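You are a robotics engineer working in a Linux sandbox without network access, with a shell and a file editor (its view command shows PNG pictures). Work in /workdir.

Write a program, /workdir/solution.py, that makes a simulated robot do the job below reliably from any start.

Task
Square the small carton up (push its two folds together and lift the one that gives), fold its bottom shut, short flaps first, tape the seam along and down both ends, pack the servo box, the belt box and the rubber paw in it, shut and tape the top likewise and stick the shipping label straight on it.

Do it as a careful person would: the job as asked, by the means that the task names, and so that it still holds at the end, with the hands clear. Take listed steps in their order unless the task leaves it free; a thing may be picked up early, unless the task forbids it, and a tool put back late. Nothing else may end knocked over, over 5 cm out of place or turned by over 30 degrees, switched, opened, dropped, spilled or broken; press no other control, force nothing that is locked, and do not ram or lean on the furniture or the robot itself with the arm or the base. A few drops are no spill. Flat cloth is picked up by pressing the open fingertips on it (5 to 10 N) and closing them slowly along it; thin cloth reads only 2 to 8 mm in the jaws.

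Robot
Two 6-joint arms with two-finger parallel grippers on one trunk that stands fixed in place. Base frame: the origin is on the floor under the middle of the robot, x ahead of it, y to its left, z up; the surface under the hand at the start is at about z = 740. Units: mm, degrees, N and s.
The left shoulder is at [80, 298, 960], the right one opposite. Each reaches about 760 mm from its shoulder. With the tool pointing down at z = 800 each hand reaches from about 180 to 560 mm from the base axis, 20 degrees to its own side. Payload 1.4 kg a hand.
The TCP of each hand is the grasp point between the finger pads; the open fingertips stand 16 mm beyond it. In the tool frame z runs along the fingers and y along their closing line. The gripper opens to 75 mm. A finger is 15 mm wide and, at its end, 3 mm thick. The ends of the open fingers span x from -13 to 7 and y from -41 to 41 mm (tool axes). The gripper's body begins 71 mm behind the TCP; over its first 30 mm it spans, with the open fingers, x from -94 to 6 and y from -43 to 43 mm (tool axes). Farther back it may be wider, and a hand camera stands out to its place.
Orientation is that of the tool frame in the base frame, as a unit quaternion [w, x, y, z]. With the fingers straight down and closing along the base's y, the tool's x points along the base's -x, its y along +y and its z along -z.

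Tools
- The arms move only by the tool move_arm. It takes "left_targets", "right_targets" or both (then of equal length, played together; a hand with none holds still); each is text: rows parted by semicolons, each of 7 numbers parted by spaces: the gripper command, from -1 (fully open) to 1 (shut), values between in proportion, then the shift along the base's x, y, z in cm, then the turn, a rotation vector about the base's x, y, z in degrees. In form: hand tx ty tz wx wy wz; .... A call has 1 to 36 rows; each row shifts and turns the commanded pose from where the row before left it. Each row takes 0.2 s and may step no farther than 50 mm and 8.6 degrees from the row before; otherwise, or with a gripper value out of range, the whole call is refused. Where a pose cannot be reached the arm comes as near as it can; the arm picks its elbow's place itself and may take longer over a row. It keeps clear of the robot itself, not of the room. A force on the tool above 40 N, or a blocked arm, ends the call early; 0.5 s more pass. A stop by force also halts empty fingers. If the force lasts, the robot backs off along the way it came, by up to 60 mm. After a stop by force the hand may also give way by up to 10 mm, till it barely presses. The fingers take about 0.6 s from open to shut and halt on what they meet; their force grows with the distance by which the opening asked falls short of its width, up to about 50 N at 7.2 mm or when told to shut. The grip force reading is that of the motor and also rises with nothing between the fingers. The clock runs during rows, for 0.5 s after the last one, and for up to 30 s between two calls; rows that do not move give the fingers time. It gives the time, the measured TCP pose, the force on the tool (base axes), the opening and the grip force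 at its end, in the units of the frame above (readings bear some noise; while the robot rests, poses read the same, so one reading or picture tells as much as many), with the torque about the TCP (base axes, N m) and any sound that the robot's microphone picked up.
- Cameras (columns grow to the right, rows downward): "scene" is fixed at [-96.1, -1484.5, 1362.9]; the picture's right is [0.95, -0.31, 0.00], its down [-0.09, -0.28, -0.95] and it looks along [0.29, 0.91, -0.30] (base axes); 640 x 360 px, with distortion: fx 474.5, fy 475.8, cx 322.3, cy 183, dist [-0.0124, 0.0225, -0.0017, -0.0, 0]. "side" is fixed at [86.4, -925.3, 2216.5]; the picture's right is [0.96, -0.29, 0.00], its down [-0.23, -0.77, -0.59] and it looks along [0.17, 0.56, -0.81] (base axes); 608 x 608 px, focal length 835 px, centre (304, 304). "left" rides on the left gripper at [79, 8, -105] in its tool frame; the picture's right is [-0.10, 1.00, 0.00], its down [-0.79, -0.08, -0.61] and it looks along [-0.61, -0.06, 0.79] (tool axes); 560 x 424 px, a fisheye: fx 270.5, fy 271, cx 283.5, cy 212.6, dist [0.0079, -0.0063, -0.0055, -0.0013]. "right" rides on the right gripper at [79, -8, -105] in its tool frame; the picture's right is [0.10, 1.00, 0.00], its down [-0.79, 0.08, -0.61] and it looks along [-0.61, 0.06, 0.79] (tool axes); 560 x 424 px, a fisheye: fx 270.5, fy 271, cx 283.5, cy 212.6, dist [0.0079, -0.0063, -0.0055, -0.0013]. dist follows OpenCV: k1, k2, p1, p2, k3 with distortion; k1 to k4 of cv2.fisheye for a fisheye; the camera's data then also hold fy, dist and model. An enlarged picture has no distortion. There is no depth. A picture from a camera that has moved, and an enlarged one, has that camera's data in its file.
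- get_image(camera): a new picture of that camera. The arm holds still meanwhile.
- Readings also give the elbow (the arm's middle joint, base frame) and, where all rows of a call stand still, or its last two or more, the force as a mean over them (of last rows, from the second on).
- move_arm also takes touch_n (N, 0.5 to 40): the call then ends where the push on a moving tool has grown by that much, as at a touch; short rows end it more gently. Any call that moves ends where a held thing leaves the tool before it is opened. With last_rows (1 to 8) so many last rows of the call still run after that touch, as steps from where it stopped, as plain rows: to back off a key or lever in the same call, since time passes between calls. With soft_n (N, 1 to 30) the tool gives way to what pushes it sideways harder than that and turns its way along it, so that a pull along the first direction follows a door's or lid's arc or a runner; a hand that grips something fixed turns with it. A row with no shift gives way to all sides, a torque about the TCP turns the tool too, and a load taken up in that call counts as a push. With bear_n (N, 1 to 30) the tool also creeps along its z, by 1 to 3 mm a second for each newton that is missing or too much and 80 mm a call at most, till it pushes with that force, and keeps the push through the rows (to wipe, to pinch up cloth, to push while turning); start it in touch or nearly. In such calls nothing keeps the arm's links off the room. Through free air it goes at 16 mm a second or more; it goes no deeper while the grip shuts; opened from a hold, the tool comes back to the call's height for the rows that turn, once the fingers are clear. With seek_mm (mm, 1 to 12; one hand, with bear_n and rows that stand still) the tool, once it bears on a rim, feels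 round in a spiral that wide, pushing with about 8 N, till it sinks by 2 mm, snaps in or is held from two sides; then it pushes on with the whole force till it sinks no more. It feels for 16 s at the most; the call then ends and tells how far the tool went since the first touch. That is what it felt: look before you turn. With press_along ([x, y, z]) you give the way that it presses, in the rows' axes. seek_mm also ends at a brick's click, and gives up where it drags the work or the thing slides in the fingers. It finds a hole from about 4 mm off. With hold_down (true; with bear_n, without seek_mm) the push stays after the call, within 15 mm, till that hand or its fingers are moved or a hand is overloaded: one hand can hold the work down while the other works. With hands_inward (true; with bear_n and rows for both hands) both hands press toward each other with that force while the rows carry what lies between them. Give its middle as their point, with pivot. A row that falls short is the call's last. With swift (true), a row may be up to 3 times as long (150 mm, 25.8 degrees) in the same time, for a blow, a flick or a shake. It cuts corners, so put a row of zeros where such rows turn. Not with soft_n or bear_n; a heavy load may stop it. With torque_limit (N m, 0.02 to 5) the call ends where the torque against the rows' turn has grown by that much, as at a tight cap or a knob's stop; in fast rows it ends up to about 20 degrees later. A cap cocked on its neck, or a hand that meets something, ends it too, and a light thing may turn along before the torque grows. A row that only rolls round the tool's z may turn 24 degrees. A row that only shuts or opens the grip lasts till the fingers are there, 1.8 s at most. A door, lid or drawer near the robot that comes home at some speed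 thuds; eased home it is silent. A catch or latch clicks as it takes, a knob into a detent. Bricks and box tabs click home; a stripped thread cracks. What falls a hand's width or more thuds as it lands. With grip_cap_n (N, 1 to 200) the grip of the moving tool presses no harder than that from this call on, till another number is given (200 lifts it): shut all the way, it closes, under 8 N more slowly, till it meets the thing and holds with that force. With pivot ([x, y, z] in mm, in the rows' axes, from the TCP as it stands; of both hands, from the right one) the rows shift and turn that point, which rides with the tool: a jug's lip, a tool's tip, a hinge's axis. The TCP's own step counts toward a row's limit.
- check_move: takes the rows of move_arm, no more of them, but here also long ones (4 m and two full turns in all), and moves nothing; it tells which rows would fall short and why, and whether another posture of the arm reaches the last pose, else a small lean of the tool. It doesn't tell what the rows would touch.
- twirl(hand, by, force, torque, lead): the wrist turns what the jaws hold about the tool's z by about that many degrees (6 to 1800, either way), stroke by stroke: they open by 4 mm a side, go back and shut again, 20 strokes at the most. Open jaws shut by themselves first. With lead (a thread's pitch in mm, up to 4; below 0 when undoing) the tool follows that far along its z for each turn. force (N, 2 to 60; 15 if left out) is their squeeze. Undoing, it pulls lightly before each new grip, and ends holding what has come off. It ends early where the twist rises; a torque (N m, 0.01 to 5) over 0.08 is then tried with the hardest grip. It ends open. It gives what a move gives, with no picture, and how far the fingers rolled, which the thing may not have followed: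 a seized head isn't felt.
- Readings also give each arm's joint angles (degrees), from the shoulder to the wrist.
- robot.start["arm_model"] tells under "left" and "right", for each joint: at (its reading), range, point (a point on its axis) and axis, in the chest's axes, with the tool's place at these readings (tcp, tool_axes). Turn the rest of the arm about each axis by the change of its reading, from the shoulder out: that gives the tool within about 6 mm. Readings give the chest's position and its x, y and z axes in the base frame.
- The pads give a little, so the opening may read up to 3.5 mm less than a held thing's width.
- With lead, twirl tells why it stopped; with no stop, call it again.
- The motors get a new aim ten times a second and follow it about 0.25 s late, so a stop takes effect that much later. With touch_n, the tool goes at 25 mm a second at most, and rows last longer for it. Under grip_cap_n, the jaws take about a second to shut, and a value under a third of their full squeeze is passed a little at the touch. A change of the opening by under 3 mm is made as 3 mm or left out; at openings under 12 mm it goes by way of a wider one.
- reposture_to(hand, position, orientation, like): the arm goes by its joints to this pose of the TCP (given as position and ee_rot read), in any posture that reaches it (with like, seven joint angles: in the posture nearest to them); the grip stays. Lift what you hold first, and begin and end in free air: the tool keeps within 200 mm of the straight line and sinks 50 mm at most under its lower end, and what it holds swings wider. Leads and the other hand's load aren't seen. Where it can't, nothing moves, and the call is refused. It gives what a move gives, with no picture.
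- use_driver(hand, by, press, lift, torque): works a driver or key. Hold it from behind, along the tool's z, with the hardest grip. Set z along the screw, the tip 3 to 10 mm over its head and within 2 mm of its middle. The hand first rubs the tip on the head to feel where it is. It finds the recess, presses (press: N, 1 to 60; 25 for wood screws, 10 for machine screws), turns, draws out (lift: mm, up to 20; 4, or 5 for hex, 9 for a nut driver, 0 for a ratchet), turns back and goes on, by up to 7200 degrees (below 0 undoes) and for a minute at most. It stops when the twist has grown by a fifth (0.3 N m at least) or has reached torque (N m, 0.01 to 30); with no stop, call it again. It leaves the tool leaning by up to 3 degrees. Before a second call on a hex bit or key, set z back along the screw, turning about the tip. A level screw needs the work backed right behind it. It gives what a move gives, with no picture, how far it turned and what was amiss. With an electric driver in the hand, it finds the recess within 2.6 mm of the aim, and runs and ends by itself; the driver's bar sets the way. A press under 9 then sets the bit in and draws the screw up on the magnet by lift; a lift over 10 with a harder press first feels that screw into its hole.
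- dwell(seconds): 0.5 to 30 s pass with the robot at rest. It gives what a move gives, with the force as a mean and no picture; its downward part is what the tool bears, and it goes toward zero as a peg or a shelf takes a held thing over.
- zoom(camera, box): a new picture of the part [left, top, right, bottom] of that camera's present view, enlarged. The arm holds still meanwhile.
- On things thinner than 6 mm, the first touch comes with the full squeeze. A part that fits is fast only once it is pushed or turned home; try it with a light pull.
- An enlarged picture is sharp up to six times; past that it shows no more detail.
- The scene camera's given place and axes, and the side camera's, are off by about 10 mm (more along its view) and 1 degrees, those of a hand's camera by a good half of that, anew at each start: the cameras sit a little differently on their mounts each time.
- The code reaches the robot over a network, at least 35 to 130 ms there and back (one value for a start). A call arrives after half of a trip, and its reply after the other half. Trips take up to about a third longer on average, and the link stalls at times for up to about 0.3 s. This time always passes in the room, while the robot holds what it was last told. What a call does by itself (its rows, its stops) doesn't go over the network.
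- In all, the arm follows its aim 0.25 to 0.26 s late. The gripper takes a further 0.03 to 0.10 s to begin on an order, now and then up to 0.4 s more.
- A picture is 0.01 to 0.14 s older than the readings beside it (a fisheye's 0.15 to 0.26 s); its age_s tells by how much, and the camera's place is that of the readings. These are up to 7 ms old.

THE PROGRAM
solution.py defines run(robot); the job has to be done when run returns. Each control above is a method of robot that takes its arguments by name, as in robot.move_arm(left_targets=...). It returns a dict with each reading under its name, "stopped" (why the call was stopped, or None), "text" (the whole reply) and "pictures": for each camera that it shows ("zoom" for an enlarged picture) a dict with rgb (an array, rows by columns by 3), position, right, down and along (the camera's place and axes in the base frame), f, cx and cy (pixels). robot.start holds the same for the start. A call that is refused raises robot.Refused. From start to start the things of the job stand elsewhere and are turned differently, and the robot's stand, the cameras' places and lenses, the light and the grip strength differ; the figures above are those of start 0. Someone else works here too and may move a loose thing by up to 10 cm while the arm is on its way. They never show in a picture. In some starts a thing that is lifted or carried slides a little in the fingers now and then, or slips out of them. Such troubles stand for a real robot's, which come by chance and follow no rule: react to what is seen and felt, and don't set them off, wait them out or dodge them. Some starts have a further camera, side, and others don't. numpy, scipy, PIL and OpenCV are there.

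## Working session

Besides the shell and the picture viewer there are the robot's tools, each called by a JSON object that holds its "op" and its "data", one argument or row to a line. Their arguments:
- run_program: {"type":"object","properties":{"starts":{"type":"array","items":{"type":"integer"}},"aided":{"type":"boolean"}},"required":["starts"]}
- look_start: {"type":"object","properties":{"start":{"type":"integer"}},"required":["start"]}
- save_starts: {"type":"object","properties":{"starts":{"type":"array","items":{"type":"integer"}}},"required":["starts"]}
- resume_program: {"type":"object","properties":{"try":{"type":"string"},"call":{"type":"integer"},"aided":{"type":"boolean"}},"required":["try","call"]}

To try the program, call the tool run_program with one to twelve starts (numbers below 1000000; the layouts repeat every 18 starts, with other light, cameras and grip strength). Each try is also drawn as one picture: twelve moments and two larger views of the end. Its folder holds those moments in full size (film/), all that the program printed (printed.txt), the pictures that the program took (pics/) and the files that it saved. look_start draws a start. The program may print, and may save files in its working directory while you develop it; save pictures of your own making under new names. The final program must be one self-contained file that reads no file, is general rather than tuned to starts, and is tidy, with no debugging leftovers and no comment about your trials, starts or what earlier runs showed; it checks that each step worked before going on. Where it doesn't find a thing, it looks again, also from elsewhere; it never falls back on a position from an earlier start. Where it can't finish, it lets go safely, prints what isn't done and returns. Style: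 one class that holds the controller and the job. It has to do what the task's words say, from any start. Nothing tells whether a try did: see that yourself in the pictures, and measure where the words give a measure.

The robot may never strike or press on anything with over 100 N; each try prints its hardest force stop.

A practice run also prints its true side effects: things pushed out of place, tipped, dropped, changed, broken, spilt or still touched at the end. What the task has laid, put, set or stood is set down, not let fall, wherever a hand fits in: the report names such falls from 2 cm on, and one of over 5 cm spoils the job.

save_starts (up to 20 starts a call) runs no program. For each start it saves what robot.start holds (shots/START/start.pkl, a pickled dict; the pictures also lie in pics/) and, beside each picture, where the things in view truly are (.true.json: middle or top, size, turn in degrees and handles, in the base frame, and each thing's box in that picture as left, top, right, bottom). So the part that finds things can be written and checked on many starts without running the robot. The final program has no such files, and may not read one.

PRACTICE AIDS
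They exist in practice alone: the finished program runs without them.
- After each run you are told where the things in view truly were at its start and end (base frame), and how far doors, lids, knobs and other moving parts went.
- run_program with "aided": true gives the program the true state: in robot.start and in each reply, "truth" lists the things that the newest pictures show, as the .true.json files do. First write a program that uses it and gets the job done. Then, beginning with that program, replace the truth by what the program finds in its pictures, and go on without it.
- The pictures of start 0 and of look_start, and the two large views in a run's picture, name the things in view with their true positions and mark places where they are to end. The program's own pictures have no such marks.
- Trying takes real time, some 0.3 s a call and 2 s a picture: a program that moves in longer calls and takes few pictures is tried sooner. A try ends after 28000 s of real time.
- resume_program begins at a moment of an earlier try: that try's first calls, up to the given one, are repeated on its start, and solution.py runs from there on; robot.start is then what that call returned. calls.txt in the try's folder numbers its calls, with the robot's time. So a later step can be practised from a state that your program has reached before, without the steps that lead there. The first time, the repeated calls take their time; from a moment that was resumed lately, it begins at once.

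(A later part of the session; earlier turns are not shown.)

```bash
cd /workdir; cat src/d_arm.py
```

```text
class Packer:
    """The controller of both arms, what it sees, and the job."""

    def __init__(self, robot):
        self.robot = robot
        self.reading = robot.start
        self.random = np.random.default_rng(0)
        self.errors = {hand: np.zeros(12) for hand in HANDS}    # of six joint readings, camera place and camera turn
        self.mount = {}    # each hand camera's pose on its tool, as told
        self.wood = {}    # the table's tint in each hand camera
        self.order = {hand: self.read_pose(hand) for hand in HANDS}    # the commanded poses, in the robot's own terms
        self.lag = {hand: np.zeros(6) for hand in HANDS}    # what has to be added to an aim for the hand to get there
        self.opening = {hand: OPEN for hand in HANDS}
        self.load = {hand: () for hand in HANDS}    # spheres that cover what a hand holds
        self.busy = {hand: False for hand in HANDS}    # whether a hand presses on something or holds it
        self.heard = ''
        self.floor = TABLE + 130    # free travel stays above this height
        self.edge_room = self.free_room = None    # maps of the distance to the table's edge and to the things on it
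        self.leaflet = self.carton = self.gun = None
        self.bench = self.dock = None    # where the carton is folded and taped, and where it is packed
        self.park = self.gun_home = None    # where the gun lies ready, and where it belongs
        self.held = {}    # the width of what a hand carries, and how to lay that down should the job break off
        self.sights = {}    # where the small things were last seen

    # ------------------------------------------------------------------------------------------------ the arms

    def read_pose(self, hand):
        w, x, y, z = self.reading[f'{hand}_ee_rot']
        return Pose(vec(*self.reading[f'{hand}_position']), Rotation.from_quat([x, y, z, w]).as_matrix())

    def width(self, hand):
        return self.reading[f'{hand}_width']

    def true_pose(self, hand, read):
        return shifted(hand, read, lambda *arm: self.errors[hand][:6] + droop(*arm))

    def as_read(self, hand, true):
        return shifted(hand, true, lambda *arm: -self.errors[hand][:6] - droop(*arm))

    def pose(self, hand):
        return self.true_pose(hand, self.read_pose(hand))

    def joints(self, hand):
        return inverse(hand, self.order[hand])[0]

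    def command(self, hand, aim):
        """The pose to order for an aim. Where the arm falls short, the tool leans outward about its tip."""
        lag = self.lag[hand]
        outward = (aim.p - SHOULDER[hand]) * (X + Y)
        for lean in range(0, 41, 2):
            R = spin(np.cross(outward, Z), lean) @ turned(lag[3:]) @ aim.R
            pose = Pose(aim.p + lag[:3] - R @ aim.tip, R)
            if inverse(hand, pose)[1] > -3:
                pose = self.as_read(hand, loaded(hand, pose, aim.p, aim.force, aim.moment))
                if inverse(hand, pose)[1] > 2:
                    return pose
        raise RuntimeError(f'the {hand} hand cannot reach {aim.p.round()}')

    def play(self, paths, step=35, swing=7, rest=0, **options):
        """Move the hands together through lists of commanded poses, in rows of at most `step` mm and `swing` degrees."""
        rows = {hand: [] for hand in paths}
        for poses in zip(*paths.values()):
            legs = {hand: np.r_[pose.p - self.order[hand].p, rotvec(pose.R @ self.order[hand].R.T)]
                    for hand, pose in zip(paths, poses)}
            count = 1 + int(max(max(norm(leg[:3]) / step, norm(leg[3:]) / swing) for leg in legs.values()))
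            for hand, pose in zip(paths, poses):
                rows[hand] += [legs[hand] / count * (0.1, 0.1, 0.1, 1, 1, 1)] * count
                self.order[hand] = pose
        texts = {hand: [' '.join(f'{value:.4f}' for value in (1 - 2 * self.opening[hand] / OPEN, *row))
                        for row in rows[hand] + [np.zeros(6)] * rest] for hand in paths}
        self.heard = ''
        for first in range(0, max(map(len, texts.values())), 36):
            targets = {f'{hand}_targets': '; '.join(text[first:first + 36]) for hand, text in texts.items()}
            self.reading = self.robot.move_arm(**targets, **options)
            self.heard += str(self.reading.get('heard') or '')
            trouble = self.reading['stopped'] or 'out of reach' * ('out of reach' in self.reading['text'])
            for hand, (width, _) in list(self.held.items()):
                if self.width(hand) < width - 8 or f'({hand} hand): the held thing left' in trouble:
                    self.carries(hand, ())
                    trouble = f'the {hand} hand has lost what it held'
            if trouble:
                self.order.update({hand: self.read_pose(hand) for hand in paths})
                raise RuntimeError(f'a move ended early: {trouble}')

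    def carries(self, hand, spheres, put_back=None):
        """Note the spheres that cover what a hand now holds, if anything, and how to lay it down."""
        self.load[hand] = spheres
        self.held.pop(hand, None)
        if put_back:
            self.held[hand] = self.width(hand), put_back

    def drive(self, step=12, swing=5, gain=0.5, turn_gain=0.0, **aims):
        """Move hands in straight lines to an aim or through a list of aims, and learn how far they lag behind."""
        aims = {hand: aim if isinstance(aim, list) else [aim] for hand, aim in aims.items()}
        self.play({hand: [self.command(hand, aim) for aim in path] for hand, path in aims.items()}, step, swing)
        misses = {}
        for hand, path in aims.items():
            aim, pose = path[-1], self.pose(hand)
            self.busy[hand] = aim.force.any() or len(self.load[hand]) > 0
            misses[hand] = aim.p - at(pose, *aim.tip)
            self.lag[hand] = self.lag[hand] + np.r_[gain * (misses[hand] - aim.gives * (misses[hand] @ aim.gives)),
                                                    turn_gain * rotvec(aim.R @ pose.R.T)]
            self.lag[hand] = np.clip(self.lag[hand], -vec(25, 25, 25, 8, 8, 8), vec(25, 25, 25, 8, 8, 8))
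        return misses

    def settle(self, within=2.0, step=15, turn_gain=0.0, **aims):
        """Drive to aims in free air, and again until the hands are there."""
        for _ in range(4):
            if max(map(norm, self.drive(step, gain=0.8, turn_gain=turn_gain, **aims).values())) < within:
                return

    def grip(self, hand, opening, **options):
        self.opening[hand] = opening
        self.play({hand: [self.order[hand]]}, **options)
        return self.width(hand)

    def wait(self, seconds):
        self.reading = self.robot.dwell(seconds=seconds)

    def room(self, hand, q):
        """How much room postures have, beyond a margin, to the table's things, the robot, the leaflet and the carton."""
        centres, radii = self.spheres(hand, q)
        other, other_radii = self.spheres(OTHER[hand], inverse(OTHER[hand], self.read_pose(OTHER[hand]))[0])
        apart = (cdist(centres.reshape(-1, 3), other) - other_radii).min(-1).reshape(centres.shape[:-1])
        boxes = [TRUNK_BEAM] + [box for box in (self.leaflet, self.carton and carton_box(self.carton)) if box]
        return stack((centres[..., 2] - radii).min(-1) - self.floor, (apart - radii).min(-1) - 45,
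                     *[box_gap(box, centres, radii) - 25 for box in boxes])

    def spheres(self, hand, q):
        return arm_spheres(hand, q + self.errors[hand][:6], self.opening[hand], self.load[hand])

    def route(self, hand, goal):
        """Joint angles along a short free way to the posture `goal`, or None. Near its ends it may have less room."""
        start = self.joints(hand)
        lever = vec(6, 6, 5, 3, 3, 2)
        noise = self.random.normal(size=(400, 2, 6)) * np.linspace(0.3, 1.6, 400)[:, None, None] * (12, 12, 14, 18, 14, 14)
        vias = np.array([0.8 * start + 0.2 * goal, 0.2 * start + 0.8 * goal]) + noise - vec(0, 8, 3, -6, 0, 0)
        vias[::3] = (start + goal) / 2 + 1.5 * noise[::3, :1] - vec(0, 10, 3, -6, 0, 0)
        ways = [np.vstack([start, via, goal]) for via in np.clip(vias, JOINT_RANGE[:, 0] + 6, JOINT_RANGE[:, 1] - 6)]
        ways.sort(key=lambda corners: norm(np.diff(corners, axis=0) * lever).sum())
        for corners in [np.array([start, goal])] + ways:
            marks = np.r_[0, np.cumsum(norm(np.diff(corners, axis=0) * lever) + 1e-6)]
            gone = np.linspace(0, marks[-1], int(marks[-1] / 20) + 2)
            q = stack(*[np.interp(gone, marks, angles) for angles in corners.T])
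            room = self.room(hand, q)
            least = np.minimum(room[0] + 0.1 * gone[:, None], room[-1] + 0.1 * gone[::-1, None])
            if (room > np.minimum(least, 0) - 3).all() and np.allclose(inverse(hand, forward(hand, q)[0])[0], q):
                return q
        return None

    def travel(self, **goals):
        """Bring hands through free air, one after the other, to aims or to joint angles. An idle hand makes way."""
        idle = {hand for hand in HANDS if not self.busy[hand]}
        for hand, goal in goals.items():
            idle.discard(hand)
            self.lag[hand] = np.zeros(6)
            q = inverse(hand, self.command(hand, goal))[0] if isinstance(goal, Aim) else goal
            may_yield = idle and q is not HOME
            path = None if may_yield and self.room(hand, q)[1] < 0 else self.route(hand, q)
            if path is None and may_yield:
                self.travel(**{OTHER[hand]: HOME})
                path = self.route(hand, q)
            if path is None:
                raise RuntimeError(f'the {hand} hand finds no free way')
            self.play({hand: [Pose(p, R) for p, R in zip(*forward(hand, path[1:])[0])]}, rest=2)

    # --------------------------------------------------------------------------------------------- the cameras

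    def camera_pose(self, view):
        tool, errors, mount = self.true_pose(view.hand, view.tool), self.errors[view.hand], self.mount[view.hand]
        return Pose(at(tool, *mount.p + errors[6:9]), tool.R @ turned(errors[9:]) @ mount.R)

    def picture(self, hand, show_load=False):
        """A view from a hand's camera, with the mask of the pixels that the robot does not cover."""
        shot = self.robot.get_image(camera=hand)['pictures'][hand]
        tool = self.read_pose(hand)
        self.mount.setdefault(hand, Pose(local(tool, shot['position']), tool.R.T @ axes(shot['along'], shot['right'])))
        view = SimpleNamespace(hand=hand, rgb=shot['rgb'], tint=tint_of(shot['rgb']), tool=tool, dist=shot['dist'],
                               focal=vec(shot['f'], shot['fy']), centre=vec(shot['cx'], shot['cy']))
        view.p, view.R = self.camera_pose(view)
        view.clear = cv2.circle(np.zeros(view.rgb.shape[:2], np.uint8), view.centre.astype(int), 272, 255, -1)
        for arm in HANDS:
            centres, radii = arm_spheres(arm, inverse(arm, self.pose(arm))[0], self.width(arm),
                                         () if show_load else self.load[arm])
            for centre, radius in zip(local(view, centres), radii):
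                if centre[2] > 0.3 * norm(centre) > 0.4 * radius:
                    cv2.circle(view.clear, pixels(view, centre).astype(int),
                               int(view.focal[0] * np.arcsin(radius / norm(centre))) + 8, 0, -1)
        return view

    def face(self, hand, target, bearing, elevation=55, distance=380):
        """Turn a hand's camera on a point from about the given bearing, elevation and distance, as the arm can manage."""
        self.opening[hand] = SHUT
        stray = self.random.normal(size=(3000, 3)) * np.linspace(0.3, 2, 3000)[:, None]
        eyes = target + (distance + 30 * stray[:, :1]) * mix(heading(bearing + 15 * stray[:, 1]), Z,
                                                            np.minimum(elevation + 8 * stray[:, 2], 88))
        R = axes(target - eyes, heading(self.random.uniform(0, 360, 3000))) @ axes(GAZE, X).T
        q, margin = inverse(hand, Pose(eyes - R @ CAMERA, R))
        cost = dot(stray, stray) + norm(q - self.joints(hand)) / 40
        q = q[np.argsort(np.where(margin > 8, cost, np.inf))[:min(300, (margin > 8).sum())]]
        free = q[self.room(hand, q).min(-1) > 5] if len(q) else q
        if not len(free):
            raise RuntimeError(f'the {hand} camera finds no place to look from')
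        self.travel(**{hand: free[0]})

    def look(self, hand, *where):
        self.face(hand, *where)
        return self.picture(hand)

    def calibrate(self, views):
        """Adjust views, features and the arms' errors until they agree. Returns the well-placed features."""
        tracks = feature_tracks(views)
        count, size = len(tracks), 6 * len(views)
        view_of, uv = map(np.array, zip(*[sight for track in tracks for sight in track]))
        point_of = np.repeat(np.arange(count), [len(track) for track in tracks])
        rays = np.array([bearings(views[i], pixel) for i, pixel in zip(view_of, uv)])
        lens = views[0]
        for turn, scale in enumerate([15] * 3 + [6] * 3 + [2.5] * 3 + [1] * 9):
            eyes, R = np.array([view.p for view in views])[view_of], np.array([view.R for view in views])[view_of]
            if turn in (0, 3, 6, 9):
                points, good = triangulate(eyes, (R @ rays[..., None])[..., 0], point_of, count)
            seen = points[point_of] - eyes
            inside = (seen[:, None] @ R)[:, 0]
            error = pixels(lens, inside) - pixels(lens, rays)
            by_point = stack(*[pixels(lens, inside + 1e-3 * e) - pixels(lens, inside) for e in (X, Y, Z)]) \
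                @ R.transpose(0, 2, 1) * 1e3
            by_view = np.concatenate([-by_point, np.cross(by_point, seen[:, None])], -1)
            weight = (good[point_of] / (1 + dot(error, error) / scale ** 2) / max(0.4, scale / 3) ** 2)[:, None, None]
            point_t, view_t = weight * by_point.transpose(0, 2, 1), weight * by_view.transpose(0, 2, 1)
            firmness = sum_by(point_of, point_t @ by_point, count) * (1 + 1e-4 * np.eye(3)) + 1e-7 * np.eye(3)
            point_pull = sum_by(point_of, point_t @ error[..., None], count)[..., 0]
            if turn == 12:
                sure = good & (np.linalg.inv(firmness)[:, 2, 2] < 2.25)
                levels = TABLE + np.arange(-12, 12, 0.25)
                level = levels[np.exp(-0.5 * ((points[sure, 2:] - levels) / 1.5) ** 2).sum(0).argmax()]
                on_top = sure & (np.abs(points[:, 2] - level) < 3)
            if turn >= 12:
                firmness[on_top, 2, 2] += 0.25
                point_pull[on_top, 2] += 0.25 * (points[on_top, 2] - TABLE)
            spread = np.linalg.inv(firmness)
            link = np.zeros((count, len(views), 6, 3))
            link[point_of, view_of] = view_t @ by_point
            link = link.reshape(count, size, 3)
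            matrix, pull = self.arm_terms(views)
            matrix[:size, :size] += block_diag(*sum_by(view_of, view_t @ by_view, len(views))) \
                - np.tensordot(link @ spread, link, ((0, 2), (0, 2)))
            pull[:size] += sum_by(view_of, view_t @ error[..., None], len(views)).ravel() \
                - (link @ spread @ point_pull[..., None]).sum(0)[:, 0]
            change = -np.linalg.solve(matrix, pull)
            points = points - (spread @ (point_pull + change[:size] @ link)[..., None])[..., 0]
            for view, step in zip(views, change[:size].reshape(-1, 6)):
                view.p, view.R = view.p + step[:3], turned(np.degrees(step[3:])) @ view.R
            for hand, step in zip(HANDS, change[size:].reshape(2, 12)):
                self.errors[hand] = self.errors[hand] + step
        if (np.bincount(view_of, good[point_of] & (norm(error) < 1), len(views)) > 20).mean() < 0.6:
            raise RuntimeError('the survey shows too little to calibrate the arms')
        return points[good & (np.trace(spread, axis1=1, axis2=2) < 9)]

    def arm_terms(self, views):
        """Normal equations that tie each view to its arm, and keep the arms' errors small."""
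        size = 6 * len(views)
        prior = np.tile(np.repeat([1.5, 1.5, 5, 0.35], 3) ** -2.0, 2)
        slack = np.repeat([0.6, np.radians(0.09)], 3) ** -2.0
        matrix = np.diag(np.r_[np.zeros(size), prior])
        pull = np.r_[np.zeros(size), prior * np.concatenate([self.errors[hand] for hand in HANDS])]
        for i, view in enumerate(views):
            expected = self.camera_pose(view)
            tool, places, directions = forward(view.hand, inverse(view.hand, view.tool)[0])
            by_joints = np.radians(np.vstack([np.cross(directions, expected.p - places).T, directions.T]))
            slope = np.zeros((6, size + 24))
            slope[:, 6 * i:6 * i + 6] = np.eye(6)
            first = size + 12 * HANDS.index(view.hand)
            slope[:, first:first + 12] = -np.hstack([by_joints, block_diag(tool.R, np.radians(tool.R))])
            matrix += slope.T * slack @ slope
            pull += slope.T * slack @ np.r_[view.p - expected.p, np.radians(rotvec(view.R @ expected.R.T))]
        return matrix, pull
```

```bash
cd /workdir; cat src/e_see.py
```

```text
    def climb(self, score, guess, spread, rounds, first=100):
        """Search around a guess for the numbers with the best score, narrowing in on the best of each round."""
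        scatter = np.diag(np.square(spread))
        for size in [first] + [100] * (rounds - 1):
            tries = self.random.multivariate_normal(guess, scatter, size, check_valid='ignore')
            best = tries[np.argsort(-score(tries))[:12]]
            if size > 100:
                guess, scatter = best[0], scatter * (30 / size) ** (2 / 3)
                continue
            scatter = 0.55 * scatter + 0.45 * (best - guess).T @ (best - guess) / len(best)
            guess = best.mean(0)
        return guess

    def colours(self, views, test):
        return [cv2.GaussianBlur(np.where(view.clear > 0, test(view.tint - self.wood[view.hand]), 0).astype(np.float32),
                                 (0, 0), 2) for view in views]

    def rough_fit(self, views, shape, test, guess, spread):
        """Where a shape lies on its colour, and how well from -1 to 1."""
        score = colour_score(views, self.colours(views, test), shape, guess)
        found = self.climb(score, guess, spread, 12, first=3000)
        return found, score(found[None])[0]

    def fine_fit(self, views, shape, guess, spread):
        """Where, near a guess, a shape's edges lie on the views' edges, and how well from 0 to 1."""
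        found, spread = guess, np.array(spread, float)
        for blur, share in ((4, 1), (2, 0.4), (1, 0.15)):
            score = edge_score(views, blurred_edges(views, blur), shape, found)[0]
            found = self.climb(lambda tries: np.log(score(tries) + 1e-6)
                               - 0.003 * np.square((tries - guess) / (spread + 1e-6)).sum(-1), found, share * spread, 8)
        return found, score(found[None])[0]

    def table_tints(self, views):
        """Learn the table's tint in each camera, and return the table top as all views agree on it."""
        cells = stack(MAP_X[:, None], MAP_Y, TABLE)
        layers = []
        for hand in HANDS:
            seen = []
            for view in (view for view in views if view.hand == hand):
                uv = project(view, cells)
                steep = (sample(view.clear, uv) == 255) & (unit(view.p - cells)[..., 2] > 0.4)
                seen.append(np.ma.array(sample(view.tint, uv), mask=np.repeat(~steep[..., None], 3, -1)))
            tints = np.ma.median(np.ma.array(seen), 0)[:, :, 1:].compressed().reshape(-1, 2)
            warm = tints[tints.sum(1) > np.percentile(tints.sum(1), 40)]
            self.wood[hand] = np.r_[0, np.median(warm, 0)]
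            for _ in range(8):
                self.wood[hand][1:] = tints[norm(tints - self.wood[hand][1:]) < 0.05].mean(0)
            layers += [layer - self.wood[hand] for layer in seen]
        return np.ma.median(np.ma.array(layers), 0).filled(-1)


    def map_table(self, tints):
        """From the table's tints, map how far each place is from its near and right edges and from what stands on it."""
        cells = stack(MAP_X[:, None], MAP_Y, TABLE)
        bare = (norm(tints[..., 1:]) < 0.09) | (looks_card(tints) > 0) & (tints[..., 1] > -0.5)

        def inside(corner, points):
            return local(on_table(*corner), points)[..., :2].min(-1)

        def cover(corners):
            return np.array([(np.clip(inside(corner, cells[::2, ::2]), -5, 5) * (bare[::2, ::2] - 0.4)).sum() for corner in corners])
        self.edge_room = inside(self.climb(cover, vec(270, -650, 0), [60, 80, 4], 10), cells).astype(np.float32)
        gun = cdist(cells.reshape(-1, 3), at(on_table(*self.gun), *GUN_SPHERES[:, :2].T, 0)) < GUN_SPHERES[:, 3] + 45
        things = (self.edge_room > 15) & ~bare & ~gun.any(1).reshape(bare.shape)
        things = cv2.morphologyEx(things.astype(np.uint8), cv2.MORPH_OPEN, np.ones((3, 3)))
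        self.free_room = distances(1 - things) - distances(things)

    def find_leaflet(self, points):
        """The leaflet that leans behind the work, as a box: the plane on which most of the raised features lie."""
        points = points[(points[:, 2] > TABLE + 35) & (points[:, 2] < TABLE + 280) & (np.abs(points[:, 0] - 750) < 250)]
        turns = grid(np.arange(-40, 41), np.arange(25, 48))
        normals = mix(-heading(turns[:, 0]), Z, turns[:, 1])
        depths = np.sort(normals @ points.T, axis=1)
        counts = np.array([np.searchsorted(row, row + 6) - np.arange(len(row)) for row in depths])
        best, first = np.unravel_index(counts.argmax(), counts.shape)
        R = axes(normals[best], Y)
        on_it = (points @ R)[np.abs(points @ normals[best] - depths[best, first] - 3) < 4]
        low, high = np.percentile(on_it[:, 0], (3, 97))
        return Box(R @ vec((low + high) / 2, np.median(on_it[:, 1]), np.median(on_it[:, 2]) - 50), R,
                   vec((high - low) / 2 + 70, 230, 50))

    def scan_flaps(self, views, shape, numbers):
        """Try each flap at every angle. A flap that the views say little about stays as expected."""
        maps = blurred_edges(views, 1.5)

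        def evidence(guess):
            score, count = edge_score(views, maps, shape, guess)
            return count * (score(guess[None])[0] - 0.13) - np.minimum(np.abs(guess[4:] - self.carton.flaps) / 6, 3).sum()
        for flap in LONG + SHORT:
            tries = np.tile(numbers, (29, 1))
            tries[1:, 4 + flap] = np.arange(-25, 111, 5)
            numbers = max(tries, key=evidence)
        return numbers

    def fit_parts(self, views, shape, guess):
        """The carton's numbers near a guess, and their score, which is low if any one view disagrees."""
        carton = self.carton
        spread = [12, 12, 5, 5 * (carton.wall > 5)] + [5 * (carton.wall > 5 and not carton.taped)] * 4
        for _ in range(3):
            found, score = self.fine_fit(views, shape, guess, spread)
            guess = found if carton.lying or carton.taped else self.scan_flaps(views, shape, found)
            if np.abs(guess - found).max() < 8:
                break
        each = [edge_score([view], blurred_edges([view], 1), shape, found) for view in views]
        return found, min([score] + [1.5 * own(found[None])[0] for own, count in each if count > 60])

    def search_carton(self, views, brown, shape, guess):
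        """The best place for the carton, with its flaps as expected, far around the guess."""
        edges, colour = edge_score(views, blurred_edges(views, 5), shape, guess)[0], colour_score(views, brown, shape, guess)
        tries = guess + self.random.normal(size=(16, 500, 8)) * np.r_[60, 60, 24, np.zeros(5)]
        scores = np.concatenate([edges(batch) * np.maximum(colour(batch), 0) ** 2 for batch in tries])
        seeds = []
        for seed in np.concatenate(tries)[np.argsort(-scores)[:200]]:
            if all(norm((seed - other)[:3] / (26, 26, 13)) > 1 for other in seeds):
                seeds.append(seed)
        return max((self.fine_fit(views, shape, seed, [12, 12, 5] + [0] * 5) for seed in seeds[:7]), key=lambda fit: fit[1])[0]

    def fit_carton(self, views, search=True):
        """Fit the carton to views, near what is expected of it or else far around, and tell whether it is there."""
        shape, guess, brown = carton_shape(self.carton), carton_numbers(self.carton), self.colours(views, looks_brown)
        for view, image in zip(views, brown):
            view.edges = [edges * cv2.dilate(np.float32(image > 0), np.ones((7, 7))) for edges in edge_maps(view)]
        found, score = self.fit_parts(views, shape, guess)
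        if search and score < 0.23:
            other, other_score = self.fit_parts(views, shape, self.search_carton(views, brown, shape, guess))
            found, score = (other, other_score) if other_score > 1.15 * score else (found, score)
        if score > SURE:
            self.carton = Carton(*found[:4], found[4:], *self.carton[5:])
        return score

    def see_carton(self, bearings=(132, -132), elevation=55):
        """Look at the carton with the free hands, and from other sides if that leaves doubt. Returns the views."""
        box, hands = carton_box(self.carton), [hand for hand in HANDS if not self.busy[hand]]
        for swing, distance in ((0, 380), (30, 420), (-25, 440), (10, 400)):
            for hand in hands:
                self.face(hand, at(box, 0, 0, 0.4 * box.half[2]), bearings[HANDS.index(hand)] + SIDE[hand] * swing,
                          elevation, distance)
            views = [self.picture(hand) for hand in hands]
            if self.fit_carton(views) > SURE:
                return views
        raise RuntimeError('the carton is not to be seen')

    def see_tape(self):
        """Look at both ends of the shut carton, and tell whether tape runs along the seam and down the end walls."""
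        self.carton, yaw = self.carton._replace(flaps=np.full(4, 90.0), taped=True), self.carton.yaw
        shown = []
        for swing in (20, 0, 35):
            views = self.see_carton((yaw + 180, yaw - swing), 48)
            shown += [tape_shown(view, self.carton) for view in views]
            if (np.max(shown, 0) > 0).all():
                return True
        self.carton = self.carton._replace(taped=False)
        return False

    def spot(self, view, thing, base, near, within):
        """Note where a view shows a thing that lies at this height near a point, and tell whether it does."""
        length, width, height = thing.size
        best = 1.2
        for size in [thing.size] + [(length, height, width)] * (thing.corners is block_corners and height > 0):
            fits = blobs_like(view, thing, size, base, view.tint - self.wood[view.hand])
            quality = np.maximum(1 - fits[:, 3] / 3.5, 0) * (norm(fits[:, :2] - near[:2]) < within)
            votes = ((cdist(fits[:, :2], fits[:, :2]) < 8) @ quality + quality) * (1 if size == thing.size else 0.7)
            if votes.max() > best:
                best, (x, y, yaw, _) = votes.max(), fits[votes.argmax()]
                self.sights[thing.name] = Sight(vec(x, y, base), spin(Z, yaw), size)
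        return best > 1.2

    def see_thing(self, thing, base, places):
        """Look for a thing where it should be, and then at the given places."""
        known = [self.sights[thing.name].p] if thing.name in self.sights else []
        for number, place in enumerate(2 * known + places):
            place = np.r_[place[:2], base]
            if self.spot(self.look('left', place, 150 + 70 * (number % 2), 80, 350), thing, base, place, 200):
                return
        raise RuntimeError(f'the {thing.name} is not to be seen')

    def fit_gun(self, views, spread):
        """Fit the gun to views, and tell whether it is there."""
        rough, red = self.rough_fit(views, standing(blocks(*GUN_RED)), looks_red, np.r_[self.gun, 0], spread + [0])
        found, score = self.fine_fit(views, standing(GUN), rough, [8, 8, 4, 0])
        if red > 0 and score > 0.15:
            self.gun = found[:3]
        return red > 0 and score > 0.15

    def see_gun(self):
        views = []
        for bearing in (180, 100, -110):
            views.append(self.look('right', at(on_table(*self.gun), 0, 0, 30), bearing, 72, 330))
            if self.fit_gun(views, [60, 60, 25]):
                return
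        raise RuntimeError('the tape gun is not to be seen')

    def gun_in_hand(self, held):
        """Where the gun really sits in the jaws, from the hand's own camera."""
        view, tool = self.picture('right', show_load=True), self.pose('right')

        def slipped(guess):
            R = spin(Y, guess[..., 2])
            return Pose(stack(guess[..., 0], 0, guess[..., 1]) + R @ held.p, R @ held.R)

        def shape(guess):
            pose = slipped(guess)
            return placed(GUN, tool.p + pose.p @ tool.R.T, tool.R @ pose.R)
        found, score = self.fine_fit([view], shape, np.zeros(3), [4, 3, 4])
        return slipped(found) if score > 0.15 else held
```

```bash
cd /workdir; sed -n 1,380p src/f_job.py
```

```text
    # ------------------------------------------------------------------------------------- the survey and the plan

    def survey(self):
        """Calibrate the arms, map the table, find the carton and the gun, and choose where to work."""
        self.opening = {hand: SHUT for hand in HANDS}
        self.travel(left=HOME, right=HOME)
        views = []
        for hand in HANDS:
            for q in SURVEY_JOINTS:
                self.travel(**{hand: q})
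                views.append(self.picture(hand))
            self.travel(**{hand: HOME})
        self.take_stock(views, self.calibrate(views))
        self.see_gun()
        self.see_carton()

    def take_stock(self, views, points):
        tints = self.table_tints(views)
        self.leaflet = self.find_leaflet(points)
        self.gun = self.rough_fit(views, standing(blocks(*GUN_RED)), looks_red, vec(450, -450, 0, 0), [90, 130, 30, 0])[0][:3]
        self.map_table(tints)
        card = looks_card(tints).astype(np.float32) * (self.free_room > 0) * (self.edge_room > 0)
        sheet = grid(np.linspace(-175, 175, 15), np.linspace(-114, 114, 11), 0)
        x, y, yaw = self.climb(lambda places: on_map(card, spread_over(places, sheet)).mean(-1),
                               vec(450, -120, -90), [70, 110, 60], 15, first=3000)
        fits = [self.fine_fit(views, carton_shape(FLAT), np.r_[x, y, yaw + half_turn, FLAT.wall, FLAT.flaps],
                              [8, 8, 3] + [0] * 5) for half_turn in (0, 180)]
        x, y, yaw = max(fits, key=lambda fit: fit[1])[0][:3]
        self.carton = FLAT._replace(x=x, y=y, yaw=wrap(yaw + 80) - 80)
        self.floor = TABLE + 90
        places = grid(np.arange(405, 475, 5), np.arange(-120, -30, 5))
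        shortfall = np.maximum(175 - on_map(self.free_room, places), 0) + np.maximum(135 - on_map(self.edge_room, places), 0)
        self.bench = places[np.argmin(4 * shortfall + norm(places - (425, -70)))]
        places = grid(np.arange(370, 475, 5), np.arange(-120, -30, 5))
        shortfall = np.maximum(148 - on_map(self.free_room, places), 0) + np.maximum(90 - on_map(self.edge_room, places), 0)
        self.dock = places[np.argmin(4 * shortfall + norm(places - (385, -50)))]

    def sheet_room(self, places):
        """How much room the flat carton has at rows of x, y and yaw, before it meets a thing or tips off the table."""
        return np.minimum(on_map(self.free_room, spread_over(places, SHEET_RIM)).min(-1), on_map(self.edge_room, places) - 105)

    def sheet_cost(self, places):
        """How badly rows of x, y and yaw suit the flat carton for being squared up."""
        ledge, fold, tube = np.moveaxis(spread_over(places, vec([-70, -122, 0], [-185, -60, 0], [-75, 0, 0])), -2, 0)
        return norm(tube[..., :2] - self.bench - (0, 30)) + 3 * np.abs(places[..., 2] + 78) \
            + 6 * np.maximum(22 - self.sheet_room(places), 0) + 6 * np.maximum(20 - on_map(self.edge_room, ledge), 0) \
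            + 2 * np.maximum(70 - on_map(self.free_room, fold), 0) + 2 * np.maximum(295 - ledge[..., 0], 0)

    def sheet_way(self):
        """Rows of x, y and yaw along which the flat carton can slide to where it is squared up."""
        places = grid(self.bench[0] + np.arange(-20, 70, 5), self.bench[1] + np.arange(-110, 20, 5), np.arange(-90, -69, 2))
        start, goal = vec(*self.carton[:3]), places[self.sheet_cost(places).argmin()]
        shares = grid(np.linspace(0, 1, 5), np.arange(-80, 81, 10), np.arange(-80, 81, 10))
        vias = start + shares[:, :1] * (goal - start) + stack(shares[:, 1], shares[:, 2], 0)
        gone = np.linspace(0, 1, 13)[1:, None]
        ways = np.concatenate([start + gone * (vias - start)[:, None], vias[:, None] + gone * (goal - vias)[:, None]], 1)
        length = norm((vias - start) * (1, 1, 3)) + norm((goal - vias) * (1, 1, 3))
        return ways[np.argmin(length + 3 * np.maximum(18 - self.sheet_room(ways), 0).sum(-1) + norm(shares[:, 1:]) / 10)]

    def parking_place(self):
        """Where the gun can lie clear of the work, turned so that the hand can take it with the grip for taping."""
        places = grid(np.arange(320, 480, 10), np.arange(-600, -400, 10), np.arange(10, 70, 5))
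        spheres = spread_over(places, GUN_SPHERES[:, :3] * (1, 1, 0))
        swept = spread_over(self.sheet_way()[::-4], SHEET_RIM).reshape(-1, 3)
        from_sheet = (cdist(spheres.reshape(-1, 3), swept).min(-1).reshape(len(places), -1) - GUN_SPHERES[:, 3]).min(-1)
        from_things = (on_map(self.free_room, spheres) - GUN_SPHERES[:, 3]).min(-1)
        margins = [(from_sheet - 50) / 30, (from_things - 15) / 20, (on_map(self.edge_room, spheres[:, 3]) - 45) / 20]
        for held, height in ((TAPE_GRIP, 0), (TAPE_GRIP, 110), (CARRY_GRIP, 0), (CARRY_GRIP, 110)):
            grip = spread_over(places, local(held, ZERO)[None] + height * Z)[:, 0]
            margins.append((inverse('right', Pose(grip, spin(Z, places[:, 2]) @ held.R.T))[1] - 4) / 6)
        return places[np.argmax(np.min(margins, 0) + 0.02 * np.minimum(margins, 3).sum(0))]

    # ----------------------------------------------------------------------------------------------- going on safely

    def withdraw(self, *hands, back=35, up=45):
        """Draw hands back along their fingers, and then up."""
        poses = {hand: self.pose(hand) for hand in hands}
        self.lag.update({hand: np.zeros(6) for hand in hands})
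        self.drive(15, gain=0, **{hand: [Aim(at(pose, 0, 0, 16 - back) + height * Z, pose.R) for height in (8, up)]
                                  for hand, pose in poses.items()})

    def release(self, hand):
        self.carries(hand, ())
        self.busy[hand], self.order[hand] = False, self.read_pose(hand)
        self.grip(hand, min(self.width(hand) + 16, OPEN), grip_cap_n=200)
        if self.room(hand, self.joints(hand))[[0, -1]].min() < 0:
            self.withdraw(hand, up=70)

    def let_go(self):
        """After trouble: free the hands. What one of them carries is laid down, or else kept in it."""
        for hand in sorted(HANDS, key=lambda hand: hand in self.held):
            for _ in range(3):
                try:
                    self.held[hand][1]() if hand in self.held else self.release(hand)
                    break
                except (RuntimeError, self.robot.Refused) as trouble:
                    print(f'while letting go: {trouble}')

    def insist(self, done, act, look=None, tries=3):
        """Act and look again until the work is done."""
        for _ in range(tries):
            if done():
                return
            try:
                act()
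            except (RuntimeError, self.robot.Refused) as trouble:
                print(f'{trouble}; looking again')
                self.let_go()
                if self.held:
                    raise
            (look or self.see_carton)()
        if not done():
            raise RuntimeError(f'{tries} tries did not do it')

    # ------------------------------------------------------------------------------------------------ the tape gun

    def gun_aim(self, held, pose, point=GUN_CENTRE, force=ZERO, borne=1.0, gives=ZERO):
        """The aim that holds the gun turned as the pose, with its `point` at the pose's place, and bears its weight."""
        weight = borne * GUN_WEIGHT * Z
        return Aim(pose.p, pose.R @ held.R.T, at(held, *point), force + weight,
                   np.cross(pose.R @ (GUN_CENTRE - point), weight) / 1000, gives)

    def gun_at(self, held, place, height, borne=1.0):
        frame, grip = on_table(*place), local(held, ZERO)
        return self.gun_aim(held, Pose(at(frame, *grip) + height * Z, frame.R), grip, borne=borne)

    def take_gun(self, held):
        """Grip the gun's handle, after a last look from close by."""
        for _ in range(4):
            expected = self.gun
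            self.opening['right'] = 62
            self.travel(right=self.gun_at(held, self.gun, 110, 0))
            if not self.fit_gun([self.picture('right')], [15, 15, 6]) or norm(self.gun - expected) > 15:
                self.see_gun()
                continue
            self.settle(turn_gain=0.7, right=self.gun_at(held, self.gun, 42, 0))
            self.settle(step=10, right=self.gun_at(held, self.gun, 0, 0))
            if 17 < self.grip('right', SHUT) < 27:
                self.carries('right', np.c_[at(held, *GUN_SPHERES[:, :3].T), GUN_SPHERES[:, 3]],
                             lambda: self.bring_gun_back(held))
                return
            self.grip('right', OPEN)
            self.withdraw('right', up=80)
            self.see_gun()
        raise RuntimeError('the tape gun cannot be gripped')

    def lay_gun(self, held, place):
        """Lower the gun, which is held over its place, and let go of it."""
        self.settle(3, turn_gain=0.7, right=self.gun_at(held, place, 18))
        self.drive(5, gain=0, right=[self.gun_at(held, place, 4), self.gun_at(held, place, 0, 0)])
        self.carries('right', ())
        self.gun = place
        self.grip('right', OPEN)
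        self.drive(20, gain=0, right=self.gun_at(held, place, 110, 0))

    def bring_gun_back(self, held):
        self.travel(right=self.gun_at(held, self.gun, 120))
        self.lay_gun(held, self.gun)

    def shift_gun(self, place):
        """Carry the gun, just clear of the table, to a place. Returns the place where it lay."""
        self.take_gun(CARRY_GRIP)
        start = self.gun
        self.drive(8, gain=0, right=[self.gun_at(CARRY_GRIP, start + share * (place - start), height)
                                     for share, height in ((0, 4), (0, 18), (0.33, 18), (0.67, 18), (1, 18))])
        self.lay_gun(CARRY_GRIP, place)
        return start

    def gun_is_at(self, place, within):
        return norm(self.gun[:2] - place[:2]) < within and abs(wrap(self.gun[2] - place[2])) < within / 3

    def park_gun(self):
        def park():
            start = self.shift_gun(self.park)
            self.gun_home = start if self.gun_home is None else self.gun_home
        self.park = self.parking_place() if self.park is None else self.park
        self.insist(lambda: self.gun_is_at(self.park, 18), park, self.see_gun)

    def return_gun(self):
        if self.gun_home is not None:
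            self.insist(lambda: self.gun_is_at(self.gun_home, 24), lambda: self.shift_gun(self.gun_home), self.see_gun)

    # -------------------------------------------------------------------------------------------- the flat carton

    def drag_sheet(self):
        """Slide the flat carton, or turn it by up to 60 degrees, under the fingertips of both hands."""
        start, way_there = vec(*self.carton[:3]), self.sheet_way()
        places = np.vstack([start, way_there[np.abs(way_there[:, 2] - start[2]) < 60][::-2][::-1]])
        half_way = (start[2] + places[-1, 2]) / 2

        def aim(hand, place, height):
            frame = on_table(place[0], place[1], place[2] - half_way)
            return Aim(at(frame, 0, -SIDE[hand] * 100, height), frame.R @ axes(mix(-Z, X, 25), -X))

        def dragging(hand):
            aims = [aim(hand, place, 8) for place in places]
            pulls = unit(np.diff([step.p for step in aims], axis=0))
            return [step._replace(force=3.6 * pull - 5 * Z) for step, pull in zip(aims, [ZERO, *pulls])]
        self.opening = {hand: OPEN for hand in HANDS}
        self.travel(**{hand: aim(hand, start, 100) for hand in HANDS})
        self.settle(3, turn_gain=0.7, **{hand: aim(hand, start, 26) for hand in HANDS})
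        self.drive(7, 3, gain=0, **{hand: dragging(hand) for hand in HANDS})
        self.withdraw(*HANDS, back=0, up=90)
        self.carton = self.carton._replace(x=places[-1, 0], y=places[-1, 1], yaw=places[-1, 2])

    def lay_out(self):
        self.insist(lambda: self.sheet_cost(vec(*self.carton[:3])) < self.sheet_cost(self.sheet_way()[-1]) + 40,
                    self.drag_sheet, tries=6)

    def open_sheet(self, ledge_height):
        """Hold the lower sheet by the strip that the upper one leaves free, push the other fold in and lift it over."""
        carton = self.carton
        front = on_table(*at(carton_frame(carton), -WIDTH / 2 * cosd(carton.wall), 0, 0)[:2], carton.yaw)
        holding, lifting = front.R @ axes(vec(0.24, 0.53, -1), -X), front.R @ axes(mix(-Z, -X, 30), -Y)
        low_finger = TIP - 39 * np.sign(lifting[2, 1]) * Y

        def lift(x, z, force=ZERO):
            return Aim(at(front, x, -25, z), lifting, low_finger, front.R @ force)

        def swing(first, last, push):
            radii = {angle: np.interp(angle, (10, 60), (150, 138)) for angle in np.linspace(first, last, 2 + abs(last - first) // 5)}
            self.drive(gain=0, right=[lift(108 + radius * cosd(angle), radius * sind(angle) - 3 * cosd(angle),
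                                           vec(-push * max(0, 1 - angle / 60), 0, cosd(angle)))
                                      for angle, radius in radii.items()])

        def expect(wall):
            x, y, _ = at(front, WIDTH / 2 * cosd(wall), 0, 0)
            self.carton = carton._replace(x=x, y=y, wall=wall)
        self.opening = {'left': SHUT, 'right': OPEN}
        self.travel(left=Aim(at(front, 5, -150, 100), holding), right=lift(280, 100))
        self.settle(1.5, left=Aim(at(front, 5, -140, ledge_height + 3), holding), right=lift(276, 6))
        for y in np.linspace(-136, -113, 7):
            self.drive(gain=0.8, left=Aim(at(front, 5, y, ledge_height), holding, gives=front.R[:, 1]))
        self.drive(4, gain=0, left=Aim(at(front, 5, -113, 3), holding, force=way(front, 0, 1, -8)))
        self.drive(4, gain=0, right=[lift(274, 1), lift(258, 1, -3 * X)])
        swing(2, 35, 3)
        expect(35)
        if self.fit_carton([self.picture('left')], search=False) > SURE and self.carton.wall > 24:
            swing(35, 155, 2)
            self.wait(3)
            swing(155, 65, 0)
            expect(88)
        else:
            swing(35, 2, 0)
            expect(FLAT.wall)
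        self.drive(15, gain=0, left=[Aim(at(front, 5, y, z), holding) for y, z in ((-116, 16), (-140, 45), (-150, 110))],
                   right=[lift(250, z) for z in ((115, 125, 140) if self.carton.wall > 45 else (20, 60, 110))])

    def square_up(self):
        heights = iter((7, 9.5, 4.5, 7, 11, 6))
        self.insist(lambda: self.carton.wall > 84, lambda: self.open_sheet(next(heights)), tries=6)

    # ----------------------------------------------------------------------------------------- handling the carton

    def clasp(self, course, swing):
        """Squeeze the carton's end walls between one pad of each hand, and take that line through rows of x, y, z and yaw."""
        def aims(x, y, z, yaw, gap=0, squeeze=0):
            frame, result = Pose(vec(x, y, z), spin(Z, yaw)), {}
            for hand in HANDS:
                inward = way(frame, -SIDE[hand], 0, 0)
                R = frame.R @ spin(X, 10 if hand == 'left' else swing) @ axes(mix(-Z, -SIDE[hand] * X, 32), -Y)
                result[hand] = Aim(frame.p - (LENGTH / 2 + CARD + gap) * inward, R,
                                   TIP - OPEN / 2 * np.sign(R[:, 1] @ inward) * Y, squeeze * (inward + 0.14 * Z),
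                                   gives=inward * bool(squeeze))
            return result
        box = carton_box(self.carton)
        above = vec(0, 0, max(55, box.p[2] + box.half[2] + 15 - course[0][2]), 0)
        self.opening = {hand: OPEN for hand in HANDS}
        self.travel(**aims(*course[0] + above, 20))
        self.drive(gain=0.7, **aims(*course[0], 15))
        self.drive(**aims(*course[0], 6))
        self.drive(5, **aims(*course[0], 0, 5))
        for row in course[1:]:
            self.drive(**aims(*row, 0, 5))
        self.lag = {hand: lag / 3 for hand, lag in self.lag.items()}
        self.drive(gain=0.7, **aims(*course[-1], 16))
        self.drive(20, gain=0, **aims(*course[-1] + above, 25))

    def shift_carton(self, start, goal):
        """Clasp the carton along the line at x, y, z and yaw, and carry it just clear of the table to x, y and yaw."""
        change = np.insert(goal, 2, start[2]) - start
        self.clasp([start + share * change + (0, 0, lift, 0)
                    for share, lift in ((0, 0), (0, 9), (0.35, 9), (0.7, 9), (1, 9), (1, 0))], 30)
        self.carton = self.carton._replace(x=goal[0], y=goal[1], yaw=goal[2])

    def swing_tube(self):
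        """Turn the lying tube on the bench, so that the right hand has room to reach into it."""
        carton = self.carton
        line = at(carton_frame(carton), (WIDTH / 2 - 17) * cosd(carton.wall), 0, WIDTH * sind(carton.wall) - 10)
        self.shift_carton(np.r_[line, carton.yaw], np.r_[self.bench + (-5, 5), -48])

    def carry(self, lean, course):
        """Pinch the short flap at +x and take the carton through rows of x, y, yaw, roll and lift, to stand at the last."""
        carton, shear = self.carton, spin(Z, self.carton.wall - 90)
        reach = 74 if carton.lying else 62
        point = (LENGTH + CARD) / 2 * X + shear @ vec(-reach * sind(carton.flaps[1]), -22, HINGES[1] + reach)

        def aim(x, y, yaw, roll, lift, back=0, lean=lean):
            height = middle_height(carton) * cosd(roll) + (WIDTH / 2 + CARD) * sind(roll)
            body = Pose(vec(x, y, TABLE + height + lift), spin(Z, yaw) @ spin(X, roll))
            return Aim(at(body, *point), body.R @ shear @ axes(mix(-Z, -Y, lean), -Y), back * Z)
        start = (*carton[:3], 90 * carton.lying)
        self.opening['right'] = 40
        self.travel(right=aim(*start, 70 * carton.lying, 55))
        self.settle(turn_gain=0.7, right=aim(*start, 0, 45))
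        self.settle(3, 12, right=aim(*start, 0))
        pinched = 1.2 < self.grip('right', SHUT) < 6
        if pinched:
            self.drive(gain=0, right=[aim(*row) for row in course])
            start = course[-1][:4]
            self.drive(5, gain=0, right=aim(*start, 1))
            self.carton = Carton(*start[:3], *carton[3:5], False, carton.shut)
        self.grip('right', 30)
        self.drive(15, gain=0, right=aim(*start, 1, 55, min(lean, 5) if pinched else lean))

    def stand_up(self):
        """Roll the lying carton up, so that the end to be worked on is on top."""
        def roll():
            start, goal = vec(*self.carton[:3]), np.r_[self.bench - (8, 12), PACK_YAW if self.carton.shut else -150]
            self.carry(32, [(*start + share * (goal - start), angle, lift)
                            for share, angle, lift in ((0.06, 75, 10), (0.45, 45, 22), (0.75, 20, 22), (1, 0, 16))])
        self.insist(lambda: not self.carton.lying, lambda: self.swing_tube() if self.carton.yaw < -60 else roll(), tries=5)

    def turn_to(self, place, yaw, within):
        """Bring the standing carton to a place and a heading: by a short flap while that stands up, else clasped."""
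        def turn():
            start, goal = vec(*self.carton[:3]), np.r_[place, yaw - (self.carton.wall - 90) / 2]
            if self.carton.flaps[1] < 20:
                self.carry(-15, [(*start + share * (goal - start), 0, 10) for share in (0, 0.25, 0.5, 0.75, 1)])
            else:
                self.shift_carton(np.insert(start, 2, TABLE + top_of(self.carton) - 22), goal)

        def is_there():
            return norm(place - self.carton[:2]) < 3.5 * within and abs(yaw - yaw_of(square_frame(self.carton))) < within
        self.insist(is_there, turn)

    def tip_over(self):
        """Tip the carton on to a long wall, sliding it back on its edge to make room."""
        self.turn_to(self.bench, WORK_YAW - 6, 6)
        frame, height = square_frame(self.carton), top_of(self.carton)
        slides = grid(np.arange(-20, 51, 10), np.arange(-200, -129, 10), 0)
        far_end = grid(np.linspace(-115, 115, 7), (130 + height, 155 + height), 0)
        room = on_map(self.free_room, at(frame, *np.moveaxis(slides[:, None] + far_end, -1, 0))).min(-1)
        off_table = np.maximum(15 - on_map(self.edge_room, at(frame, *(slides + (-60, 77, 0)).T)), 0)
        too_near = np.maximum(240 - at(frame, *(slides + (-113, 8, 0)).T)[:, 0], 0)
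        slide = slides[np.argmin(np.maximum(20 - room, 0) + off_table + 3 * too_near + norm(slides + 150 * Y) / 8)]
        self.clasp([np.r_[at(frame, *vec(0, 77, up) + share * slide + spin(X, -angle) @ vec(0, -134, height - 17)), yaw_of(frame)]
                    for angle, share, up in ((0, 0, 0), (10, 0, 0), (15, 0.5, 0), (21, 1, 0), (30, 1, -3), (42, 1, -3),
                                             (55, 1, -3), (70, 1, -3), (82, 1, 0), (90, 1, 0))], 42)
        x, y, _ = at(frame, *slide + (77 + middle_height(self.carton)) * Y)
        self.carton = Carton(x, y, yaw_of(frame), 90, np.zeros(4), True, True)

    # ----------------------------------------------------------------------------------------------------- folding

    def flap_aims(self, flaps, angles, radii=56, pushes=0, sinks=2, ups=0):
        """Aims for the shut fingertips of both hands on opposite flaps; they push inward, or outward if pushes < 0."""
        aims, frame = {}, square_frame(self.carton)
        for hand, (flap, angle, radius, push, sink, up) in zip(HANDS, np.broadcast(flaps, angles, radii, pushes, sinks, ups)):
            hinge = crease(self.carton, flap)
            inward = hinge.R[:, 0]
            if flaps == SHORT:
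                side, lean = frame.R[:, 1], np.interp(angle, (0, 100), (15, 6))
                out, aside = np.interp(angle, (0, 80, 120, 150, 175), (11, 16, 11, 2, -7)), 1.3 * lean - 42
            else:
                side, lean, aside = frame.R[:, 0], 35 if hand == 'left' else -10, 0
                out = np.interp(angle, (-10, 0, 80), (0, 0, 12) if hand == 'left' else (8, 20, 30))
            normal = mix(inward, -Z, angle)
            point = hinge.p + radius * mix(Z, inward, angle) - sink * normal + aside * side + (1 + up) * Z
            R = jaw_axes(np.tan(np.radians(out)) * inward + np.tan(np.radians(lean)) * side - Z, inward, -side)
            aims[hand] = Aim(point, R, force=push * normal)
        return aims

    def bend(self, flaps, angles, radii, pushes, sinks=2):
        """Push two flaps to angles, and harder while a hand falls short."""
        aims = self.flap_aims(flaps, angles, radii, pushes, sinks)
        for _ in range(3):
            if max(miss @ unit(aims[hand].force) for hand, miss in self.drive(**aims).items()) < 5:
                return
```

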